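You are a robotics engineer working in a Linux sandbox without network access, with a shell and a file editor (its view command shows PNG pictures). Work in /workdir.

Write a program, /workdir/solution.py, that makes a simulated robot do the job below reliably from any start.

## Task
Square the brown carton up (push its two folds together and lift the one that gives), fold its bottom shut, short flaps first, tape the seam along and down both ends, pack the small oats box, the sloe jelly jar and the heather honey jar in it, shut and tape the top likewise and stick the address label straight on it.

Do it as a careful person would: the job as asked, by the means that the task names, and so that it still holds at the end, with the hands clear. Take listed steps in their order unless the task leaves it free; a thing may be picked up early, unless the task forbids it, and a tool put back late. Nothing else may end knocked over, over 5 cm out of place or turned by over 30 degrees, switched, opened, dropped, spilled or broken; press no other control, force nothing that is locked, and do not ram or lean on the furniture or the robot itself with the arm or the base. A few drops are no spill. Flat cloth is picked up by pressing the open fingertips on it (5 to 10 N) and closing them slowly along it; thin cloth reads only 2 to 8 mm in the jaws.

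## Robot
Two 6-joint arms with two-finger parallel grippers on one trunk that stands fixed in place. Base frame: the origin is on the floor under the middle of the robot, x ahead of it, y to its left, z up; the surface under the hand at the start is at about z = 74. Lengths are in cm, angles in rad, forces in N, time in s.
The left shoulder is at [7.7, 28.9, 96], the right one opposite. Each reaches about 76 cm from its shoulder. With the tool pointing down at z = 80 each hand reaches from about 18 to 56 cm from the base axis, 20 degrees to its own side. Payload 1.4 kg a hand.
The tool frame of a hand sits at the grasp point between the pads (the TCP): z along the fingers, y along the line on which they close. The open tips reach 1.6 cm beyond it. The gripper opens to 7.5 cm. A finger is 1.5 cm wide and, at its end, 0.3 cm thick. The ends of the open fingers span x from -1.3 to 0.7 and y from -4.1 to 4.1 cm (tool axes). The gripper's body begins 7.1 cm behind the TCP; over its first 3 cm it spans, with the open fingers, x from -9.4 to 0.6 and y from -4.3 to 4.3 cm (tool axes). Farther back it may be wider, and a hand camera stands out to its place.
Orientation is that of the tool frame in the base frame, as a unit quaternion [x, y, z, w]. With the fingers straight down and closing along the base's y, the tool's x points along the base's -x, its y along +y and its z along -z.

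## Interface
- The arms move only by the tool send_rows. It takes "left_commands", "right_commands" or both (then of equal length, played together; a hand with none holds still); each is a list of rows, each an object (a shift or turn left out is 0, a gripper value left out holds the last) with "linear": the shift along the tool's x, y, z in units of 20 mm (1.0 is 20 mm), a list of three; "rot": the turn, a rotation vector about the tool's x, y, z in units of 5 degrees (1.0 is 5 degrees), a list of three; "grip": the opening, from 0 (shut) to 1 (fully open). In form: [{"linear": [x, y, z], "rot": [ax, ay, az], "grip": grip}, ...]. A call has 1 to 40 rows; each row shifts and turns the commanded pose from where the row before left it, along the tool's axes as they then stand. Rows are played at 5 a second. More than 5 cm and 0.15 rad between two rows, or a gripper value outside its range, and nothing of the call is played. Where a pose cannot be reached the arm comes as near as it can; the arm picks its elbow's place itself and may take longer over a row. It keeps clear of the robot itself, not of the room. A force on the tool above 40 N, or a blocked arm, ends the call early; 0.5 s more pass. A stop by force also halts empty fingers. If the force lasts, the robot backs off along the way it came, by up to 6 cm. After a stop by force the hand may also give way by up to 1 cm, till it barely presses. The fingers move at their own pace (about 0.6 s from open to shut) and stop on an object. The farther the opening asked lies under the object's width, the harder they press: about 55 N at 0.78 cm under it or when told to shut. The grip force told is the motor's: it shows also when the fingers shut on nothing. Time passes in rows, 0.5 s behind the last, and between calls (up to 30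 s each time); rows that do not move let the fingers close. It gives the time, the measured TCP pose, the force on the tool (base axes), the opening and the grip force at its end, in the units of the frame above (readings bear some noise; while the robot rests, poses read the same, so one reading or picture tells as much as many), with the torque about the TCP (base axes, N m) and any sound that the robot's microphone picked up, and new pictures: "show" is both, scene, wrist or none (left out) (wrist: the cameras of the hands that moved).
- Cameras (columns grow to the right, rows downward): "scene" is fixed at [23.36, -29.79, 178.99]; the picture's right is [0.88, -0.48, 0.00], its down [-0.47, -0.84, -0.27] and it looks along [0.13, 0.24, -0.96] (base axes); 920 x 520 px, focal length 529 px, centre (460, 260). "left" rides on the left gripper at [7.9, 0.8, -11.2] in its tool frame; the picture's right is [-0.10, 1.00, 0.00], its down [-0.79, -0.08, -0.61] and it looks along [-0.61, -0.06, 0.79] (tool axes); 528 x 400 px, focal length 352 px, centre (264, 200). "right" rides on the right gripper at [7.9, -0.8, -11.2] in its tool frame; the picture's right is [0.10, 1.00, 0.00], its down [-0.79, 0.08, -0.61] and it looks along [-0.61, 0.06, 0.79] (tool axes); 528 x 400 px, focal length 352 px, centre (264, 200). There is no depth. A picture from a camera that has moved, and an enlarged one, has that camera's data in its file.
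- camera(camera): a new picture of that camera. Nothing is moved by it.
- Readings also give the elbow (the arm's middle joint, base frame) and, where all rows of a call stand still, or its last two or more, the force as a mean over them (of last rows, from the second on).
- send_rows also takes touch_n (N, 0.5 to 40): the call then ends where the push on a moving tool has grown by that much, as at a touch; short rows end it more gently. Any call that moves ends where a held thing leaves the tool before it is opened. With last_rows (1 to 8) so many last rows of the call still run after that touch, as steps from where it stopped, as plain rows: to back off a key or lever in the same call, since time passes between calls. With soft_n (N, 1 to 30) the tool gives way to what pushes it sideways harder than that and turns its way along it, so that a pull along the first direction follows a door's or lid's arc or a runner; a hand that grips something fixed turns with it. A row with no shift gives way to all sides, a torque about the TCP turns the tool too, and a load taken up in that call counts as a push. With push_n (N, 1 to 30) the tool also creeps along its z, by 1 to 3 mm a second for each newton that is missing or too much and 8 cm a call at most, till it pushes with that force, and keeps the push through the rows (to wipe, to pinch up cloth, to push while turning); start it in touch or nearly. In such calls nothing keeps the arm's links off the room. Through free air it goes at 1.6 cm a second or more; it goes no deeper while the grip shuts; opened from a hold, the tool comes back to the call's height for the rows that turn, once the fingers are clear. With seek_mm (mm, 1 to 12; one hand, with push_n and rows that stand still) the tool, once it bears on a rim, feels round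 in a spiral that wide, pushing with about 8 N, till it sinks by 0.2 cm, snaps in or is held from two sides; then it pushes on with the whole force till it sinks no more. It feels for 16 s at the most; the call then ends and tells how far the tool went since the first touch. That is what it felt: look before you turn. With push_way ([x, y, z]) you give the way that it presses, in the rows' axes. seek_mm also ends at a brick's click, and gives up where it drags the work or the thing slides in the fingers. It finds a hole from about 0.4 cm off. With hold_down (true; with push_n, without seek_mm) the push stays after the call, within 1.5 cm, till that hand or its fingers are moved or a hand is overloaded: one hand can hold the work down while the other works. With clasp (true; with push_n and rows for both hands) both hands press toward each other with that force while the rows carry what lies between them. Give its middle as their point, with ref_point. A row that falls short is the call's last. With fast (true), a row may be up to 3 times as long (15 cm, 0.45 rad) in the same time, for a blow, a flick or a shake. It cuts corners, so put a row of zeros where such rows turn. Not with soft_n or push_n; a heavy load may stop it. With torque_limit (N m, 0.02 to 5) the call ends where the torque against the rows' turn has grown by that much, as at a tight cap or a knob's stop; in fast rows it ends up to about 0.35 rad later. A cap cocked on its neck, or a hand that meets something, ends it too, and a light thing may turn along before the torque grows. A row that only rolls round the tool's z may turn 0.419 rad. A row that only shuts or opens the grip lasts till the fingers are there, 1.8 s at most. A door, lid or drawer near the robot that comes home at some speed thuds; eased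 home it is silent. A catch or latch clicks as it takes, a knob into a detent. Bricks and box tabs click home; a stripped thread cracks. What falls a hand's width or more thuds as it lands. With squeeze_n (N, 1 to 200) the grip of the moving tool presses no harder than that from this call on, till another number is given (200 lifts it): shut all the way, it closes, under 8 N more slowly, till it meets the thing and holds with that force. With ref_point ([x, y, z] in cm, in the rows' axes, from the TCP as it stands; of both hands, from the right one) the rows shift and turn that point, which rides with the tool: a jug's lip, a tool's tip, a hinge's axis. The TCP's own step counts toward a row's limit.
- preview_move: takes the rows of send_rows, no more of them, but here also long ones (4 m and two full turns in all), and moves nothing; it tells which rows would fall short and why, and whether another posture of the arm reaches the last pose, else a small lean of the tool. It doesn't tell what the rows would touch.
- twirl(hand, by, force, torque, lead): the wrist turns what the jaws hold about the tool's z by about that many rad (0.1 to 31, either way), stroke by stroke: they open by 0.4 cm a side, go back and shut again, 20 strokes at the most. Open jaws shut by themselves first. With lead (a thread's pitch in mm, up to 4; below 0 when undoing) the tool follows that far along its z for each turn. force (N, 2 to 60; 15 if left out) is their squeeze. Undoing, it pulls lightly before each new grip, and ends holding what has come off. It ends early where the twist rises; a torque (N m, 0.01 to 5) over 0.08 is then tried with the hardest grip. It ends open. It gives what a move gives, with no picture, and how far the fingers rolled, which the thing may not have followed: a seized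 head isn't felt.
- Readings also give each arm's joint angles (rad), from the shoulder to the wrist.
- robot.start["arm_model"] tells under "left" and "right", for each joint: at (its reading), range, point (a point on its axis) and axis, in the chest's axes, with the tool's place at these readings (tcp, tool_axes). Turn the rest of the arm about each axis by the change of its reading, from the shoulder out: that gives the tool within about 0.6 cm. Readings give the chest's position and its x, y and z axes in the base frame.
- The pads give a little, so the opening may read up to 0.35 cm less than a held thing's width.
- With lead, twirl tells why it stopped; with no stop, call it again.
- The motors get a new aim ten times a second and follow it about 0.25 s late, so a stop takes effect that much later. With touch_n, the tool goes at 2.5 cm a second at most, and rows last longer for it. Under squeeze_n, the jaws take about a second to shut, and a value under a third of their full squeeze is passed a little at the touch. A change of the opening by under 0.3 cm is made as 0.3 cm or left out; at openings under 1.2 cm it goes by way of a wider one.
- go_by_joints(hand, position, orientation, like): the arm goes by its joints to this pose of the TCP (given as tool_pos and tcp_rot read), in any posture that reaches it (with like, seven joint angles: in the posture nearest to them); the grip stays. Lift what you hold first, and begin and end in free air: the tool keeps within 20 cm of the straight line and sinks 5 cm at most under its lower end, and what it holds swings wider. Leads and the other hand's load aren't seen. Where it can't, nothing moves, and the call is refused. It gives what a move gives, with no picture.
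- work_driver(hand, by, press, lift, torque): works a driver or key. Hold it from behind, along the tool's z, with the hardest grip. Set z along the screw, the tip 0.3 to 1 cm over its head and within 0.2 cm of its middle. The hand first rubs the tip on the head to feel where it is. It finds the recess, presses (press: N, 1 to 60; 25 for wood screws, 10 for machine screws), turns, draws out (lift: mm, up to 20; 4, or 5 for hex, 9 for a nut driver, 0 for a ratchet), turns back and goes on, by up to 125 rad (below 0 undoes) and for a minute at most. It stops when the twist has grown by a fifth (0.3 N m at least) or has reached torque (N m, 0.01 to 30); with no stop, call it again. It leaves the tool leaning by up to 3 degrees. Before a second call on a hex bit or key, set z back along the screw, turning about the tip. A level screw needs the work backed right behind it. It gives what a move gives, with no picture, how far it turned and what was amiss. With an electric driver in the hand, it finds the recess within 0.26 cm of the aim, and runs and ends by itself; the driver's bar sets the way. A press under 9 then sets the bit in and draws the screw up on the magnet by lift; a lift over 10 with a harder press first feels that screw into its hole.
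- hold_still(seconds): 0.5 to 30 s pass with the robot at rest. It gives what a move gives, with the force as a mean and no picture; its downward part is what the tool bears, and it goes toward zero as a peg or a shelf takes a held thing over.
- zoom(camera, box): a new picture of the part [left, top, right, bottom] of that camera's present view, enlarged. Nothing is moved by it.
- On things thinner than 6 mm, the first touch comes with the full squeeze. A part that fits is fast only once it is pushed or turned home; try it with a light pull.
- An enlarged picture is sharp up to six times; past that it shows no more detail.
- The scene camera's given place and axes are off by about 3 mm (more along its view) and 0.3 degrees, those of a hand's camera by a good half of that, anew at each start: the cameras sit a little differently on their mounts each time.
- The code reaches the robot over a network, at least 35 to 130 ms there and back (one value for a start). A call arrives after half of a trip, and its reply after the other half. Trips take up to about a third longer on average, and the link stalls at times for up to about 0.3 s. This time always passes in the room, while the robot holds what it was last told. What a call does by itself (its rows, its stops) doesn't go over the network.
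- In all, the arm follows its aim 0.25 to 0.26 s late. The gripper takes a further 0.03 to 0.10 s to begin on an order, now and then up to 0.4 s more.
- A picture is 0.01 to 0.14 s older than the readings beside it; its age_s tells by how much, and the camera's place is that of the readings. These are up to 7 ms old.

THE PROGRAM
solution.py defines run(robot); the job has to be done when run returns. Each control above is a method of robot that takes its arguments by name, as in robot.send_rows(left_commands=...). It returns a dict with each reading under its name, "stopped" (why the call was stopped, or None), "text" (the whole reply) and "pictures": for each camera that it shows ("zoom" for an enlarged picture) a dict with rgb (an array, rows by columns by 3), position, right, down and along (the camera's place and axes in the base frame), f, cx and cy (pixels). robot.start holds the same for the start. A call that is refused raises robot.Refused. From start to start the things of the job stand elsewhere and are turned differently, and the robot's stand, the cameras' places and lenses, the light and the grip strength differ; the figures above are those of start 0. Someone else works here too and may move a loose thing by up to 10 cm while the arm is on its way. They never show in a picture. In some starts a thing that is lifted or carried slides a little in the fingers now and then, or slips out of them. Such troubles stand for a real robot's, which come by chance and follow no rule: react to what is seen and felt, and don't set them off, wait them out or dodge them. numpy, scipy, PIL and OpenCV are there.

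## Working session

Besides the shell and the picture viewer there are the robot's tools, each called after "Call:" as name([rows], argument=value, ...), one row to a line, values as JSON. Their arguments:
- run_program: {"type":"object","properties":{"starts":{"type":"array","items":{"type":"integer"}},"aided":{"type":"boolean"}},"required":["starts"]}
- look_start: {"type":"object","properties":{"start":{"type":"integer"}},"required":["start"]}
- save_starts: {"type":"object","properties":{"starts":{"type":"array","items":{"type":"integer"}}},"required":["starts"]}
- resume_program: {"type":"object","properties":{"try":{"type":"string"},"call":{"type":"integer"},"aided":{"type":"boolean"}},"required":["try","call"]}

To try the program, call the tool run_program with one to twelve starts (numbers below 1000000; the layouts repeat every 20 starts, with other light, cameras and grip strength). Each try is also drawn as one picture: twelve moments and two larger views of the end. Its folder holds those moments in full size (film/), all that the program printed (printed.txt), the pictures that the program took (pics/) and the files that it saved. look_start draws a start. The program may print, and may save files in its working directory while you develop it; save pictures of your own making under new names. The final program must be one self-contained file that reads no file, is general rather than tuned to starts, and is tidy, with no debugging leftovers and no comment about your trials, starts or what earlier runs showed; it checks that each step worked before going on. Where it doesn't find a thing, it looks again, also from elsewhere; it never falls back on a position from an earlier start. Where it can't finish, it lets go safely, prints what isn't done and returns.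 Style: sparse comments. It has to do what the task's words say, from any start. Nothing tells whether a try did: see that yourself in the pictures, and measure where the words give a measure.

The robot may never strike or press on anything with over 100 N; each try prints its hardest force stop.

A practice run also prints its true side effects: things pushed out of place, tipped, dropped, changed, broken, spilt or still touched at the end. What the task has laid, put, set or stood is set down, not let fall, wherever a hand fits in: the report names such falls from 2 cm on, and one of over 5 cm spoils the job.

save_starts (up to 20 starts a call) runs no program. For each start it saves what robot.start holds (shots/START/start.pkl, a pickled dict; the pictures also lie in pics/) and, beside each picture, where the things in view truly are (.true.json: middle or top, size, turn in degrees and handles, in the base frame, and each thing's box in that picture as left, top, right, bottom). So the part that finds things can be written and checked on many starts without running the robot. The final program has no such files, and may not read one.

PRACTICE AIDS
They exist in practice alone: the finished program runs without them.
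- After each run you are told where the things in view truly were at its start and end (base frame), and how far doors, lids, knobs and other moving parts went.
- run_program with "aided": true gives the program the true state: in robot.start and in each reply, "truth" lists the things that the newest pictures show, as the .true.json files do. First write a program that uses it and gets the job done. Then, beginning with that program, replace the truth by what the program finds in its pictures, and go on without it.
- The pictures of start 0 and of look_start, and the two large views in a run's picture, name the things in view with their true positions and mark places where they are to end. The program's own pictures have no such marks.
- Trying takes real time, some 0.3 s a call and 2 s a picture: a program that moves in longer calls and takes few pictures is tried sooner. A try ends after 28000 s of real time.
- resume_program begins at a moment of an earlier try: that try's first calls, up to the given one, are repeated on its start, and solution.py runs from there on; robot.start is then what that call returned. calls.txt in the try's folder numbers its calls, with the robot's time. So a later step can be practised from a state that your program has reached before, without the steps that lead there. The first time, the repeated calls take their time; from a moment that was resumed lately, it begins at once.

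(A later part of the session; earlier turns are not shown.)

```bash
cd /workdir/dev && ls && wc -l *.py | tail -40 && cat b.sh && ./b.sh 20
```

```text
b.sh
body.py
build.sh
cal.pkl
cal1.py
cal2.py
cal3.py
cal4.py
cal5.py
cal6.py
crop.py
dbg.py
e1.py
e10.py
e11.py
e12.py
e13.py
e14.py
e15.py
e16.py
e17.py
e18.py
e19.py
e2.py
e20.py
e21.py
e22.py
e23.py
e24.py
e25.py
e26.py
e27.py
e28.py
e29.py
e3.py
e30.py
e31.py
e32.py
e33.py
e4.py
e5.py
e6.py
e7.py
e8.py
e9.py
e_open.py
ed.py
gfit.py
job.py
kin.py
l.sh
lay.py
layouts.pkl
lint.py
m.sh
m_t1.py
main_dev.py
mk.py
mock.py
mont.py
o1.py
o2.py
o3.py
off.py
old10
p.sh
p1.py
probe2.pkl
pt2.py
ptools.py
rel.py
res.py
resume.py
rig.py
s.sh
s1.py
s2.py
s3.py
s4.py
s5.py
s6.py
s_carry.py
s_flaps.py
s_job.py
s_label.py
s_look.py
s_main.py
s_open.py
s_pack.py
s_tape.py
see.py
t1.py
t2.py
t3.py
t4.py
t5.py
t6.py
t7.py
t8.py
t9.py
tools.py
v1.py
    15 mont.py
    23 o1.py
     5 o2.py
     5 o3.py
    38 off.py
     5 p1.py
     8 pt2.py
    27 ptools.py
    17 rel.py
     5 res.py
     2 resume.py
   154 rig.py
    38 s1.py
    19 s2.py
    28 s3.py
    23 s4.py
     7 s5.py
    32 s6.py
   101 s_carry.py
   299 s_flaps.py
   196 s_job.py
    82 s_label.py
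   263 s_look.py
    13 s_main.py
   205 s_open.py
   113 s_pack.py
   172 s_tape.py
   243 see.py
     7 t1.py
    15 t2.py
    13 t3.py
    12 t4.py
     6 t5.py
    14 t6.py
    20 t7.py
    25 t8.py
    26 t9.py
    24 tools.py
    16 v1.py
  4060 total
# b.sh UNTIL [RUN CK]
cd /workdir/dev; [ -n "$2" ] && python3 res.py $2 $3
echo -e "\ndef run(robot):\n    global PEEK; PEEK=${PEEK:-False}; TRIES.update(${TRIES:+tries=$TRIES})\n    drive(robot, $1)" > main_dev.py
cat kin.py rig.py body.py job.py see.py s_look.py s_open.py s_flaps.py s_carry.py s_tape.py s_pack.py s_label.py s_job.py dbg.py $([ -n "$2" ] && echo resume.py) ${MAIN:-main_dev.py} > ../solution.py; python3 -m py_compile ../solution.py && python3 lint.py ../solution.py && echo built
built
```

```bash
cd /workdir/dev && cat s_open.py
```

```text
# ---------------------------------------------------------------- squaring the carton up

FACING, STILTS, UPRIGHT = rad(-77), 12.6, 5.45
NOTCHES = 0.84, 0.72, 1.0, 0.62, 0.87, 1.15
SHUT = dict.fromkeys(SIDE, 0)


def folds(flat):
    e, n = level(flat.a)
    front = flat.wall("front")[0] * [1, 1, 0] + TABLE * Z
    return front - LONG * e, front + (LONG + 2 * SHORT) * e, e, n


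def swung(P, e, angle):
    """The right hand's pose once the fold that it pushes at P has swung up to this angle."""
    rise = lambda a: (2 * SHORT - min(1.5, (a - 2) / 40)) * (e * math.cos(rad(a)) + Z * math.sin(rad(a)))
    return tip(apply(P, TIP) + rise(angle) - rise(2), turn(np.cross(Z, e), rad(min(angle / 4, 12))) @ P[:3, :3])


def opening_hands(flat, blocks, edge):
    """The room and the first pose of each hand, whose fingertips have to rest on the table."""
    A, C, e, n = folds(flat)
    lefts, rights = [], []
    for aside, s, lean in itertools.product((0, -3.3, 3.3), (-1, 1), (0.5, 0.36)):
        cost = abs(aside) / 8 + 2 * (0.5 - lean)
        L, R = (tip(p + aside * n + 0.5 * Z, axes(k * lean * e - Z, x=s * n)) for p, k in ((A - 2 * e, 1), (C + 2.5 * e, -1)))
        lefts.append((cost + max(0, edge + 2 - apply(L, TIP)[0]), [L, pose(1.5 * e) @ L, backed(L, 0, 6)]))
        rights.append((cost + max(0, edge + 2 - apply(R, TIP)[0]), [R, pose(-2.5 * e) @ swung(R, e, 55), pose(-2.5 * e) @ swung(R, e, 108)]))
    found = pick("left", lefts, blocks, 3.5, opening=0.5), pick("right", rights, blocks, 3.5, opening=1.5)
    return min(room - cost for room, (cost, _) in found), *(way[0] for _, (_, way) in found)


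def best_place(carton, needs, effort):
    """Of the places to lay the carton, the one where the least of these measures of room is greatest."""
    here, angle, yaw = carton.wall("front")[0][:2], carton.angle, azimuth(carton.a)
    places = [(0.0, *here, yaw)]
    for x, y, k in itertools.product(np.arange(28, 58, 2.5), np.arange(-32.5, 1, 2.5), np.radians(np.arange(-108, -53, 9))):
        places.append((effort + math.dist(here, (x, y)) / 30 + abs(wrap(k - yaw)), x, y, k))
    best = -99.0, carton
    for cost, x, y, k in sorted(places):
        room, place = 2.1, lying((x, y), k, angle) if cost else carton
        if room - cost <= best[0]:
            break
        for need in needs:
            if room - cost > best[0]:
                room = min(room, (found := need(place)), 1.05 + 0.3 * found)
        if room - cost > best[0]:
            best = room - cost, place
    print('   place', round(best[0], 1), best[1].wall('front')[0][:2], round(deg(azimuth(best[1].a))), best[1] is carton)  #D
    return best[1]


def laid(carton):
    return on_table((*carton.wall("front")[0][:2], azimuth(carton.a)))


def raising(carton, goal, tilt, roll, slant):
    """Poses and openings of the right hand as it takes the upper flap and stands the carton up on its far end."""
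    a, n = level(carton.a)
    edge = carton.wall("back")[0] + (HINGE["back"] + FLAP) * carton.u + BOARD / 2 * Z + 1 * a
    length, high = HINGE["back"] + FLAP + STILTS, edge[2] - TABLE
    start = edge + length * n - high * Z
    end = goal.wall("front")[0] * [1, 1, 0] + TABLE * Z + (start - carton.wall("front")[0]) @ a * goal.a
    spin, peak = wrap(azimuth(goal.a) - azimuth(a)), deg(math.atan2(length - 4, high))

    def grasp(s, up, pitch, opening, deep=4.0, off=0.0, lift=0.0):
        a, n = level(turn(Z, s * spin) @ carton.a)
        up, pitch = rad(up), rad(pitch)
        at = start + s * (end - start) + (high * math.sin(up) - length * math.cos(up)) * n + (length * math.sin(up) + high * math.cos(up) + lift) * Z
        z, over = n * math.cos(pitch) - Z * math.sin(pitch), n * math.sin(pitch) + Z * math.cos(pitch)
        return tip(at + deep * z + (opening / 2 - off) * over, axes(z - math.tan(rad(slant)) * a, y=roll * over))
    openings = [min(OPENING, 4 * math.tan(rad(tilt * k)) + 0.9) for k in (1, 0.75, 0.5, 0.25, 0)]
    reach = [grasp(0, 0, tilt, OPENING, deep, 2.3) for deep in (-2.5, 1)]
    scoop = [grasp(0, tilt * k / 4, tilt, w) for k, w in enumerate(openings)]
    peak = max(peak, tilt + 2)
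    lift = [grasp(0.1, peak, peak, 0, lift=1), grasp(1, peak, peak, 0, lift=1), grasp(1, peak + 4, peak + 2, 0, lift=-0.5),
            grasp(1, 76, 70, 0, lift=-0.5), grasp(1, 90, 80, 0, lift=-0.3)]
    return reach, scoop, lift


def raising_hand(carton, goal, blocks):
    variants = []
    for tilt, roll, slant in itertools.product((45, 55), (1, -1), (0, 20, -20)):
        plan = raising(carton, goal, tilt, roll, slant)
        variants.append(((tilt - 45) / 30 + abs(slant) / 60, plan[0] + plan[1][::4] + plan[2][:2], plan))
    return pick("right", variants, blocks, opening=6.0)


class Opener(Seer):
    def fixed(self):
        return self.around(*GOODS)

    def site(self, x, y):
        """The nearest place where the carton has room to stand and turn."""
        grid = sorted(itertools.product(np.arange(self.edge + 8.5, 52, 0.5), np.arange(-30, 1, 0.5)), key=lambda p: math.dist(p, (x, y)))
        return vec(*next((p for p in grid if clearance(vec((*p, TABLE + 6, 15.5), (*p, TABLE + 20, 15.5)), self.fixed()) > 0), grid[0]))

    def lying_room(self, place, blocks):
        return min(clearance(place.cloud(), blocks), place.wall("front")[0][0] - self.edge - 6)

    def flat_spot(self, blocks, effort=1.1):
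        """Where the flat carton leaves the hands room to open it."""
        return best_place(self.carton, [lambda c: self.lying_room(c, blocks) + 0.5, lambda c: opening_hands(c, blocks, self.edge)[0]], effort)

    def raising_spot(self, tube, hands):
        """Where to these hands can take the opened carton, so that it can be stood up."""
        blocks, goal = self.around(), standing(self.bench, FACING, STILTS, tube.angle)
        carrying = lambda c: min(margin(h, laid(c) @ inv(laid(tube)) @ T, blocks) for h, way in hands.items() for T in way)
        return best_place(tube, [lambda c: self.lying_room(c, blocks), carrying, lambda c: raising_hand(c, goal, blocks)[0]], 0.6)

    def slide(self, hand, way, press, mend=0.0):
        """Fingertips pressed on a thing draw it along."""
        pull = 0.4 * press * (way[-1] - way[0])[:3, 3] / max(2, gap(way[0], way[-1])[0])
        self.go(hand, [backed(way[0], 0, 1), pushing(hand, way[0], -0.6 * press * Z)], speed=4)
        way = [backed(T, 0, max(0, -self.miss(hand, way[0])[2])) for T in way]
        show(self, 'pressed', (hand,))  #D
        self.go(hand, [pushing(hand, T, pull - press * Z) for T in way], speed=6)
        show(self, 'slid', (hand,))  #D
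        self.shift(hand, np.clip(self.miss(hand, way[-1]), -mend, mend) * [1, 1, 0], speed=7)
        self.go(hand, [pushing(hand, self.at(hand), -2 * Z), ease(hand, backed(self.at(hand), 0, 5))], speed=8)

    def drag(self, goal):
        start, end = laid(self.carton), laid(goal)
        places = [blend(start, pose(1.3 * unit(end[:3, 3] - start[:3, 3] + 1e-6)) @ end, s) for s in np.linspace(0, 1, 5)]
        variants = [(math.hypot(along - 7.5, aside) / 6 + abs(tilt) / 60, [T @ tip((along, aside, 1), turn(Z, rad(k)) @ turn(Y, rad(tilt)) @ DOWN) for T in places])
                    for along in (7.5, 4, 11) for aside in (0, -3.5, 3.5) for k in range(0, 360, 45) for tilt in (0, 15, -15, -30, -42)]
        room, (_, way) = pick("right", variants, self.around(), enough=4, opening=OPENING)
        print('   drag', round(room, 1), way[0][:3,2].round(2), goal.wall('front')[0][:2], round(deg(azimuth(goal.a))))  #D
        self.park("left")
        self.approach(right=backed(way[0], 0, 4), grips={"right": OPENING})
        self.slide("right", way, 8, mend=2.0)
        self.carton = goal
        self.park()
        self.look(loose=3.0, bend=0.01)

    def push_open(self, notch):
        """On each hand one fingertip rests on the table, which sets the other one's corner at the height of the notch in its fold.
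        Both push, and the right one lifts."""
        A, C, e, n = folds(self.carton)
        _, L, R = opening_hands(self.carton, self.around(), self.edge)
        gauge = lambda T, height: height / abs(T[2, 1]) - 0.65
        self.approach(left=backed(L, 0, 5), right=backed(R, 0, 5), grips={"left": gauge(L, 0.35), "right": gauge(R, notch)}, squeeze_n=200)
        self.move(left=[backed(L, 0, 0.8), pushing("left", backed(L, 0, -0.3), -4 * Z)], right=[backed(R, 0, 0.8), pushing("right", backed(R, 0, -0.3), -4 * Z)], speed=4)
        along = lambda hand: apply(self.at(hand), TIP) @ e
        span = lambda: along("right") - along("left")
        L, R = (pose(way * e + (self.at(h)[2, 3] - T[2, 3]) * Z) @ T for h, T, way in (("left", L, 1.5), ("right", R, -2.2)))
        show(self, 'table')  #D
        for force in (3, 7):
            self.move(left=pushing("left", L, force * e - (3 + force) * Z), right=pushing("right", R, -force * e - 4 * Z), speed=5)
            L, R = (pose((along(h) - apply(T, TIP) @ e) * e) @ T for h, T in (("left", L), ("right", R)))
            print('   touch', round(span(), 1), apply(self.at('right'), TIP), apply(self.at('left'), TIP))  #D
        before, low = span(), self.at("right")[2, 3]

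        def press(steps, moves=None):
            line = lambda a: unit(2 * LONG * e + 2 * SHORT * (e * math.cos(rad(a)) + Z * math.sin(rad(a))))
            steps = list(zip(steps, moves or [np.eye(4)] * len(steps)))
            self.move(left=[pushing("left", D @ L, D[:3, :3] @ (F * e - (F - 1 if F < 5 else 4 + 0.6 * F) * Z)) for (a, F), D in steps], speed=7,
                      right=[pushing("right", D @ swung(R, e, a), -F * D[:3, :3] @ line(a)) for (a, F), D in steps])
            print('   open', round(before - span(), 1), apply(self.at('right'), TIP), apply(self.at('left'), TIP))  #D
        press([(0, 11), (4, 16), (10, 21), (18, 21), (28, 16), (42, 11)])
        tube, moved = lying(apply(L, TIP) + (LONG + 0.5) * e + ((A - apply(L, TIP)) @ n) * n, azimuth(e), rad(42)), np.eye(4)
        rise = self.at("right")[2, 3] - low
        if rise > 4.5 and math.hypot(2 * SHORT - before + span(), rise) > 13.2:
            press([(55, 8), (68, 5.5), (90, 4), (108, 3)])
            goal = self.raising_spot(tube, {"left": [L, backed(L, 3, 3)], "right": [swung(R, e, 108)]})
            moves = [blend(laid(tube), laid(goal), s) @ inv(laid(tube)) for s in np.linspace(0, 1, 6)]
            if goal is not tube:
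                press([(105, 3.2)] * 6, moves)
            tube, moved = goal, moves[-1]
        P, e = self.at("right"), tube.a
        self.move(left=[moved @ backed(L, 1, 1.5), moved @ backed(L, 3, 5)], right=[ease("right", pose(d * e + up * Z) @ P) for d, up in ((7, 2.5), (15, 3))], speed=10)
        self.carton = tube
        self.park()
        self.look(*(lying(tube.wall("front")[0], azimuth(e), rad(a)) for a in (42, 20, 2, 65)), loose=3.0, shear=0.2, bend=0.02)

    def stand_up(self, goal):
        """The jaws close lightly while the flap turns into line with them, or the carton would slide away."""
        before = self.carton
        room, (_, _, (reach, scoop, lift)) = raising_hand(before, goal, self.around())
        print('   stand room', round(room, 1))  #D
        self.park("left", clear=np.vstack([goal.cloud(), *(balls("right", T) for T in reach + lift)]))
        self.approach(right=reach[0], grips={"right": OPENING})
        self.go("right", [reach[1], scoop[0]], speed=8)
        if PEEK: self.peek()  #D
        self.jaws("right", 0, squeeze_n=6)
        self.go("right", scoop[1:], speed=5)
        self.nip("right")
        show(self, 'pinch', ('right',))  #D
        self.maybe = [goal, before]
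        self.go("right", [ease("right", T) for T in lift], speed=8)
        self.carton = goal
        self.let_go("right", opening=5)
        self.park("right")

    def nip(self, *hands):
        self.play({h: [self.aim[h]] * 3 for h in hands}, dict.fromkeys(hands, 0), squeeze_n=25)
        if not all(0.12 < self.width(h) < 0.9 for h in hands):
            print('   ! pinch width', [self.width(h) for h in hands])  #D
            raise Amiss("the fingers do not hold one flap")

    def let_go(self, *hands, opening=3.0):
        self.play({h: [self.at(h)] * 2 for h in hands}, dict.fromkeys(hands, opening))
        self.move(**{h: ease(h, backed(self.aim[h], 4.5)) for h in hands}, speed=10)
```

```bash
cd /workdir/dev && cat rig.py body.py job.py
```

```text
# ---------------------------------------------------------------- motion

DOWN = axes(-Z, x=-X)
OPENING = 7.5


class Failed(Exception):
    """The job can't be finished."""


class Amiss(Exception):
    """A step went wrong and may be tried anew."""


class Rig:
    """Keeps both arms' commanded poses and turns waypoints into rows."""

    def __init__(self, robot):
        self.robot, self.last = robot, robot.start
        SKEW.update(dict.fromkeys(SIDE, AS_READ))
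        self.aim = {h: self.at(h) for h in SIDE}

    def reading(self, hand):
        return pose(self.last[hand + "_tool_pos"], Rotation.from_quat(self.last[hand + "_tcp_rot"]).as_matrix())

    def at(self, hand):
        return as_true(hand, self.reading(hand))

    def force(self, hand):  #D
        return vec(*self.last[hand + "_contact_force"])  #D

    def miss(self, hand, goal):
        """The way from the fingertips to where they would be in this pose."""
        return apply(goal, TIP) - apply(self.at(hand), TIP)

    def width(self, hand):
        return self.last[hand + "_width"]

    def play(self, paths, grips=None, **options):
        """Plays one pose a row for each hand. Tells whether all were within reach."""
        n = max(len(p) for p in paths.values())
        paths = {h: [self.aim[h]] + [ease(h, T, spare=0.015) for T in list(p) + [p[-1]] * (n - len(p))] for h, p in paths.items()}
        paths = {h: [as_read(h, T) for T in p] for h, p in paths.items()}
        parts = [max(math.ceil(max(np.divide(gap(p[i], p[i + 1]), (4.95, 0.149))) + 1e-9) for p in paths.values()) for i in range(n)]
        source = [i for i, m in enumerate(parts) for _ in range(m)]
        paths = {h: p[:1] + [blend(p[i], p[i + 1], (k + 1) / m) for i, m in enumerate(parts) for k in range(m)] for h, p in paths.items()}
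        n = len(source)
        for first in range(0, n, 40):
            call = {}
            for h, path in paths.items():
                rows = []
                for i in range(first, min(first + 40, n)):
                    step = inv(path[i]) @ path[i + 1]
                    row = {"linear": (step[:3, 3] / 2).tolist(), "rot": (rotvec(step[:3, :3]) / rad(5)).tolist()}
                    if grips and grips.get(h) is not None:
                        g = grips[h][min(source[i], len(grips[h]) - 1)] if np.ndim(grips[h]) else grips[h]
                        row["grip"] = float(np.clip(g / OPENING, 0, 1))
                    rows.append(row)
                call[h + "_commands"] = rows
            self.last = self.robot.send_rows(**call, **options)
            stop = self.last["stopped"] or ("out of reach" if "out of reach" in self.last["text"] else None)
            for h, path in paths.items():
                part = path[first:first + 41]
                self.aim[h] = as_true(h, self.nearest(h, part) if stop else part[-1])
            if "commanded pose is now the measured one" in self.last["text"]:
                self.aim = {h: self.at(h) for h in SIDE}
            if stop: print('   ! stop', self.last['time'], str(stop)[:110], [l[:150] for l in self.last['text'].split('\n') if 'reach' in l or 'leant' in l][:1])  #D
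            if 'heard' in self.last['text']: print('   ~', [l for l in self.last['text'].split('\n') if 'heard' in l])  #D
            if self.last["stopped"]:
                raise Amiss(self.last["stopped"])
            if stop:
                return False
        return True

    def nearest(self, hand, path):
        here = self.reading(hand)
        fine = [blend(a, b, s) for a, b in zip(path, path[1:]) for s in np.linspace(0, 1, 11)]
        return min(fine, key=lambda T: gap(T, here)[0] + 5 * gap(T, here)[1])

    def move(self, left=None, right=None, speed=15.0, spin=0.6, grips=None, rest=0, **options):
        """Straight moves through waypoints; with both hands, their legs are played together."""
        ways = {h: [w] if np.ndim(w) == 2 else list(w) for h, w in (("left", left), ("right", right)) if w is not None}
        legs = max(len(w) for w in ways.values())
        paths, at = {h: [] for h in ways}, dict(self.aim)
        for k in range(legs):
            to = {h: w[min(k, len(w) - 1)] for h, w in ways.items()}
            n = max(max(gap(at[h], to[h])[0] / min(speed / 5, 4.9), gap(at[h], to[h])[1] / min(spin / 5, 0.147)) for h in ways)
            n = max(1, math.ceil(n - 1e-6))
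            for h in ways:
                paths[h] += [blend(at[h], to[h], (i + 1) / n) for i in range(n)]
            at.update(to)
        for h in paths:
            paths[h] += [paths[h][-1]] * rest
        return self.play(paths, grips, **options)

    def go(self, hand, way, grip=None, **options):
        return self.move(**{hand: way}, grips={hand: grip}, **options)

    def by_joints(self, hand, way, speed):
        """Rows that follow the joints' straight way through the waypoints."""
        qs = [np.clip(solve(hand, T)[0], LOW, HIGH) for T in way]
        fine = [blend(way[0], chain(hand, qs[0])[0], s) for s in np.linspace(0, 1, 21)]
        fine += [chain(hand, a + (b - a) * s)[0] for a, b in zip(qs, qs[1:]) for s in np.linspace(0, 1, 101)]
        path, at = [], way[0]
        for T, after in zip(fine, fine[1:]):
            d, a = gap(at, after)
            if d > speed / 5 or a > 0.14:
                path.append(T)
                at = T
        return path + [fine[-1]]

    def jaws(self, hand, opening, **options):
        return self.play({hand: [self.aim[hand]] * 2}, {hand: opening}, **options)

    def shift(self, hand, by, **options):
        return self.go(hand, pose(by) @ self.aim[hand], **options)

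    def settle(self, hand, goal, tries=2, within=0.2):
        """Takes up the lag of the soft joints."""
        for _ in range(tries):
            here = self.at(hand)
            d, a = gap(here, goal)
            if d < within and a < 0.02:
                break
            aim = self.aim[hand]
            self.go(hand, pose(aim[:3, 3] + goal[:3, 3] - here[:3, 3], goal[:3, :3] @ here[:3, :3].T @ aim[:3, :3]))

    def picture(self, camera, box=None):
        if box is None:
            return self.robot.camera(camera=camera)["pictures"][camera]
        return self.robot.zoom(camera=camera, box=[int(round(b)) for b in box])["pictures"]["zoom"]


def project(pic, p):
    d = np.asarray(p, float) - pic["position"]
    depth = d @ pic["along"]
    return np.stack([pic["cx"] + pic["f"] * (d @ pic["right"]) / depth, pic["cy"] + pic["f"] * (d @ pic["down"]) / depth], -1)


def ray(pic, uv):
    uv = np.asarray(uv, float)
    return (pic["along"] + (uv[..., :1] - pic["cx"]) / pic["f"] * pic["right"] + (uv[..., 1:] - pic["cy"]) / pic["f"] * pic["down"])


def on_level(pic, uv, z):
    d = ray(pic, uv)
    return pic["position"] + d * (z - pic["position"][2]) / d[..., 2:]


def mount(hand):
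    s = SIDE[hand]
    return vec(7.9, 0.8 * s, -11.2), axes(vec(-0.61, -0.06 * s, 0.79), x=vec(-0.10 * s, 1, 0))


STIFF = vec(80, 80, 80, 10, 10, 10)
YIELD = 8.2  # an arm that lies much farther off its aim counts as blocked


def tip(p, R, at=TIP):
    """Tool pose that has its point `at` on p."""
    return pose(np.asarray(p, float) - R @ at, R)


def pushing(hand, T, *loads):
    """The aim that brings the soft arm to T while it exerts these (force, tool point) loads."""
    q = solve(hand, T)[0]
    here, near = chain(hand, q)[0], [chain(hand, q + 1e-4 * d)[0] for d in np.eye(6)]
    torque = np.zeros(6)
    for load in loads:
        force, at = load if isinstance(load, tuple) else (load, TIP)
        torque += [(apply(N, at) - apply(here, at)) @ force / 1e-2 for N in near]
    bent = lambda share: chain(hand, np.clip(q + share * torque / STIFF, LOW + 0.02, HIGH - 0.02))[0]
    return bent(YIELD / max(YIELD, gap(here, bent(1))[0]))


# ---------------------------------------------------------------- room to move

FINGER = vec((-0.3, 0.15, 1.2, 0.4), (-0.3, 0.3, 0.0, 0.6), (-1.8, 0.3, -0.4, 0.6), (-0.2, 0.6, -1.8, 0.8), (-2.2, 0.6, -2.2, 0.8),
             (-4.2, 0.7, -2.4, 0.8), (-0.6, 1.2, -4.0, 1.2), (-3.4, 1.2, -4.4, 1.2), (-6.2, 1.2, -4.2, 1.2),
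             (-0.9, 1.6, -6.0, 1.6), (-4.4, 1.6, -6.0, 1.6), (-7.9, 1.6, -6.0, 1.6))
PALM = vec(*[(x, y, -7.9, 1.3) for x in (-8.4, -4.4, -0.4) for y in (-3.3, 0, 3.3)],
           *[(-4.4, 0, z, 3.0) for z in (-10.5, -13.5, -16.7)], (1.5, 0, -12.5, 1.5), (5, 0, -13, 1.5), (8.6, 0, -12.1, 2.2))
TIPS, LINKS = 10, 15


def balls(hand, T, opening=0.0, load=(), joints=None):
    """Rows of centre and radius: the fingertips first, then the hand, what it holds, and the arm."""
    one = FINGER + vec(0, opening / 2, 0, 0)
    local = np.vstack([np.stack([one, one * vec(1, -1, 1, 1)], 1).reshape(-1, 4), PALM, np.reshape(load, (-1, 4))])
    shoulder, elbow, wrist, motor = joints or chain(hand, solve(hand, T)[0])[1]
    arm = np.vstack([motor, (wrist + apply(T, (-OFFSET, 0, -HAND))) / 2, np.linspace(wrist, elbow, 6), np.linspace(elbow, shoulder, 7)])
    return np.column_stack([np.vstack([apply(T, local[:, :3]), arm]), np.r_[local[:, 3], [3.6] * 8, [4.1] * 6, 5.5]])


def block(T, size, rounding=0.0):
    return inv(T), np.asarray(size, float) / 2 - rounding, rounding


def clearance(cloud, blocks):
    least = 99.0
    for back, half, rounding in blocks:
        d = np.abs(apply(back, cloud[:, :3])) - half
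        least = min(least, (np.linalg.norm(np.maximum(d, 0), axis=1) + np.minimum(d.max(1), 0) - cloud[:, 3]).min() - rounding)
    return least


def apart(one, other):
    return (np.linalg.norm(one[:, None, :3] - other[:, :3], axis=2) - one[:, None, 3] - other[:, 3]).min()


def between(one, other):
    """Room between the two arms, whose links the robot keeps farther apart than its hands."""
    return apart(*(cloud + np.outer(cloud[:, 3] > 3.5, (0, 0, 0, 0.9)) for cloud in (one, other))) - 1.0


BODY = pose((-4, 0, 55.4)), vec(40, 80, 60)
STAND, MAST = block(pose((-4, 0, 56.5)), (44.4, 87.2, 60)), block(pose((-3, 0, 120)), (22, 26, 80))


def margin(hand, T, blocks=(), opening=0.0, load=(), worked=(), other=None):
    """Least room in cm to the joints' ends, the robot, the table and the blocks; the fingertips may touch `worked`."""
    q, room = solve(hand, T)
    if room < -0.02:
        return 30 * room
    joints = chain(hand, q)[1]
    cloud = balls(hand, T, opening, load, joints)
    return min(30 * room, clearance(cloud[:-7], [STAND, MAST, *blocks]), apart(cloud[:-12], cloud[-7:]),
               1.0 + (cloud[TIPS:, 2] - cloud[TIPS:, 3]).min() - TABLE, 1.0 + clearance(cloud[TIPS:], worked),
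               99 if other is None else between(cloud, other))


# ---------------------------------------------------------------- the carton

LONG, SHORT, BOARD, FLAP = 11.0, 7.5, 0.35, 7.5
HINGE = {"front": 5.08, "back": 5.08, "left": 4.62, "right": 4.62}


class Carton:
    """Its frame has x along the front wall, y from there inward and z toward the end that is worked on."""

    def __init__(self, T, angle=math.pi / 2, flaps=None, lower=None):
        self.T, self.angle = T, angle
        self.flaps = dict(flaps or dict.fromkeys(HINGE, 0.0))
        self.lower = dict(lower or dict.fromkeys(HINGE, 0.0))
        self.a, self.b, self.u, self.o = T[:3].T

    def but(self, T=None, angle=None, **flaps):
        return Carton(self.T if T is None else T, self.angle if angle is None else angle, {**self.flaps, **flaps}, self.lower)

    def wall(self, name):
        """Middle of the wall's inner face, the way along it, its inward normal and half its length."""
        s = self.a * math.cos(self.angle) + self.b * math.sin(self.angle)
        m = np.cross(s, self.u)
        return {"front": (self.o - SHORT * s, self.a, self.b, LONG), "back": (self.o + SHORT * s, self.a, -self.b, LONG),
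                "left": (self.o - LONG * self.a, s, m, SHORT), "right": (self.o + LONG * self.a, s, -m, SHORT)}[name]

    def panels(self):
        """Frame (x along, y toward the free edge, z outward) and size of each wall and flap."""
        found = {}
        for name, h in HINGE.items():
            middle, along, inward, half = self.wall(name)
            parts = {name: (middle, self.u, -inward, 2 * h)}
            for key, up, f in ((name + " flap", self.u, self.flaps[name]), (name + " lower", -self.u, self.lower[name])):
                way = up * math.cos(f) + inward * math.sin(f)
                parts[key] = middle + h * up + FLAP / 2 * way, way, up * math.sin(f) - inward * math.cos(f), FLAP
            for key, (p, way, out, width) in parts.items():
                found[key] = pose(p + BOARD / 2 * out, np.column_stack([along, way, out])), vec(2 * half, width, BOARD)
        return found

    def blocks(self, *skip):
        return [block(*panel) for name, panel in self.panels().items() if name not in skip]

    def cloud(self):
        grid = vec(*[(x, y, 0) for x in np.linspace(-0.5, 0.5, 6) for y in (-0.5, 0, 0.5)])
        points = np.vstack([apply(T, grid * size) for T, size in self.panels().values()])
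        return np.column_stack([points, np.full(len(points), 0.2)])


def level(way):
    way = unit(np.asarray(way) * [1, 1, 0])
    return way, np.cross(Z, way)


def heading(angle):
    return vec(math.cos(angle), math.sin(angle), 0)


def azimuth(way):
    return math.atan2(way[1], way[0])


def lying(front, yaw, angle):
    """The carton on its front wall, whose middle is over this spot, with its bottom toward the robot."""
    a, n = level(heading(yaw))
    o = vec(front[0], front[1], TABLE + BOARD) + SHORT * (a * math.cos(angle) + Z * math.sin(angle))
    return Carton(pose(o, np.column_stack([a, Z, -n])), angle)


def standing(spot, yaw, height, angle=math.pi / 2):
    return Carton(pose((spot[0], spot[1], TABLE + height), turn(Z, yaw)), angle)


# ---------------------------------------------------------------- getting about

OTHER = {"left": "right", "right": "left"}


def joint_path(hand, way, step=3.0):
    qs = [np.clip(solve(hand, T)[0], LOW, HIGH) for T in way]
    path = [chain(hand, qs[0])[0]]
    for a, b in zip(qs, qs[1:]):
        n = max(1, math.ceil(np.abs(b - a) @ (30, 30, 22, 14, 10, 7) / step))
        path += [chain(hand, a + (b - a) * (i + 1) / n)[0] for i in range(n)]
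    return path


def backed(T, by, up=0.0):
    return pose(T[:3, 3] - by * T[:3, 2] + up * Z, T[:3, :3])


def pick(hand, variants, blocks, enough=2.0, **how):
    """Of (cost, poses, ...) variants, the one with the best of room and cost, after its room."""
    best = -99.0, -99.0, variants[0]
    for variant in sorted(variants, key=lambda v: v[0]):
        room = enough
        for T in variant[1]:
            if room - variant[0] <= best[0]:
                break
            room = min(room, margin(hand, T, blocks, **how))
        if room - variant[0] > best[0]:
            best = room - variant[0], room, variant
    return best[1:]


class Mover(Rig):
    """Finds ways for the hands round what stands on the table."""

    def __init__(self, robot):
        super().__init__(robot)
        self.things, self.carton, self.held = {}, None, dict.fromkeys(SIDE)
        self.load, self.weight = {h: () for h in SIDE}, {h: () for h in SIDE}

    def around(self, *skip):
        return [b for name, parts in self.things.items() if name not in skip for b in parts]

    def cloud(self, hand, T=None):
        return balls(hand, self.at(hand) if T is None else T, self.width(hand), self.load[hand])

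    def bearing(self, hand, T, *loads):
        return pushing(hand, T, *self.weight[hand], *loads) if self.weight[hand] or loads else T

    def route(self, hand, goal, opening, other):
        start, blocks = self.at(hand), self.around() + (self.carton.blocks() if self.carton else [])
        room = lambda T: margin(hand, T, blocks, opening, self.load[hand], other=other)
        ends = room(start), room(goal)

        def lack(way, worst):
            most = -9.0
            for T in joint_path(hand, [start] + way)[1:-1]:
                far = [gap(T, E)[0] + 6 * gap(T, E)[1] for E in (start, goal)]
                most = max(most, min(2.0, *(e - 0.3 + 0.25 * d for e, d in zip(ends, far))) - room(T))
                if most >= worst:
                    break
            return most

        def ways():
            yield [goal]
            off = lambda T, back, up: ease(hand, backed(T, back, up), spare=0.1)
            steps = (3, 3), (0, 6), (7, 0), (6, 8), (0, 14), (8, 18)
            for one, two in sorted(((p, q) for p in steps for q in steps), key=lambda pq: sum(pq[0] + pq[1])):
                yield [off(start, *one), off(goal, *two), goal]
            luck = np.random.default_rng(0)
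            for _ in range(120):
                q = (solve(hand, start)[0] + solve(hand, goal)[0]) / 2 + luck.normal(0, 0.4, 6) - vec(0.1, 0.3, 0, 0, 0, 0)
                one, two = (steps[i] for i in luck.integers(0, 4, 2))
                yield [off(start, *one), chain(hand, np.clip(q, LOW + 0.15, HIGH - 0.15))[0], off(goal, *two), goal]
        best = 99.0, None
        for way in ways():
            short = lack(way, best[0])
            if short < best[0]:
                best = short, way
            if short <= 0:
                break
        return best

    def travel(self, left=None, right=None, grips=None, speed=24.0, tries=2, **options):
        """Takes one hand or both through free air."""
        goals = {h: T for h, T in (("left", left), ("right", right)) if T is not None}
        grips = grips or {}
        wide = {h: max(self.width(h), grips.get(h) or 0) for h in goals}
        plans = []
        for order in [list(goals), list(goals)[::-1]][:len(goals)]:
            at, plan = {h: self.at(h) for h in SIDE}, {}
            for h in order:
                plan[h] = self.route(h, goals[h], wide[h], self.cloud(OTHER[h], at[OTHER[h]]))
                at[h] = goals[h]
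            plans.append((max(short for short, _ in plan.values()), {h: way for h, (_, way) in plan.items()}))
            if plans[-1][0] <= 0:
                break
        short, ways = min(plans, key=lambda p: p[0])
        if short > 0: print('   ! tight way', round(short,1), *[(h,min((why(h,T,self.around()+(self.carton.blocks() if self.carton else []),wide[h],self.load[h],other=self.cloud(OTHER[h])) for T in joint_path(h,[self.at(h)]+w)),key=lambda t:float(t.split(':')[1]))) for h,w in ways.items()])  #D
        paths = {h: self.by_joints(h, [self.at(h)] + way, speed) for h, way in ways.items()}
        together = len(paths) == 2 and all(
            between(*(self.cloud(h, p[min(i, len(p) - 1)]) for h, p in paths.items())) > 1.5 for i in range(max(map(len, paths.values()))))
        for part in [paths] if together else [{h: p} for h, p in paths.items()]:
            if not self.play({h: [self.bearing(h, T) for T in p] for h, p in part.items()}, grips, **options):
                if tries == 1:
                    raise Amiss("a way was out of reach")
                return self.travel(left, right, grips, speed, tries - 1, **options)

    def rise(self, by=6.0, hands=SIDE):
        self.move(**{h: self.bearing(h, ease(h, backed(self.at(h), 0, by))) for h in hands}, speed=10)
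```

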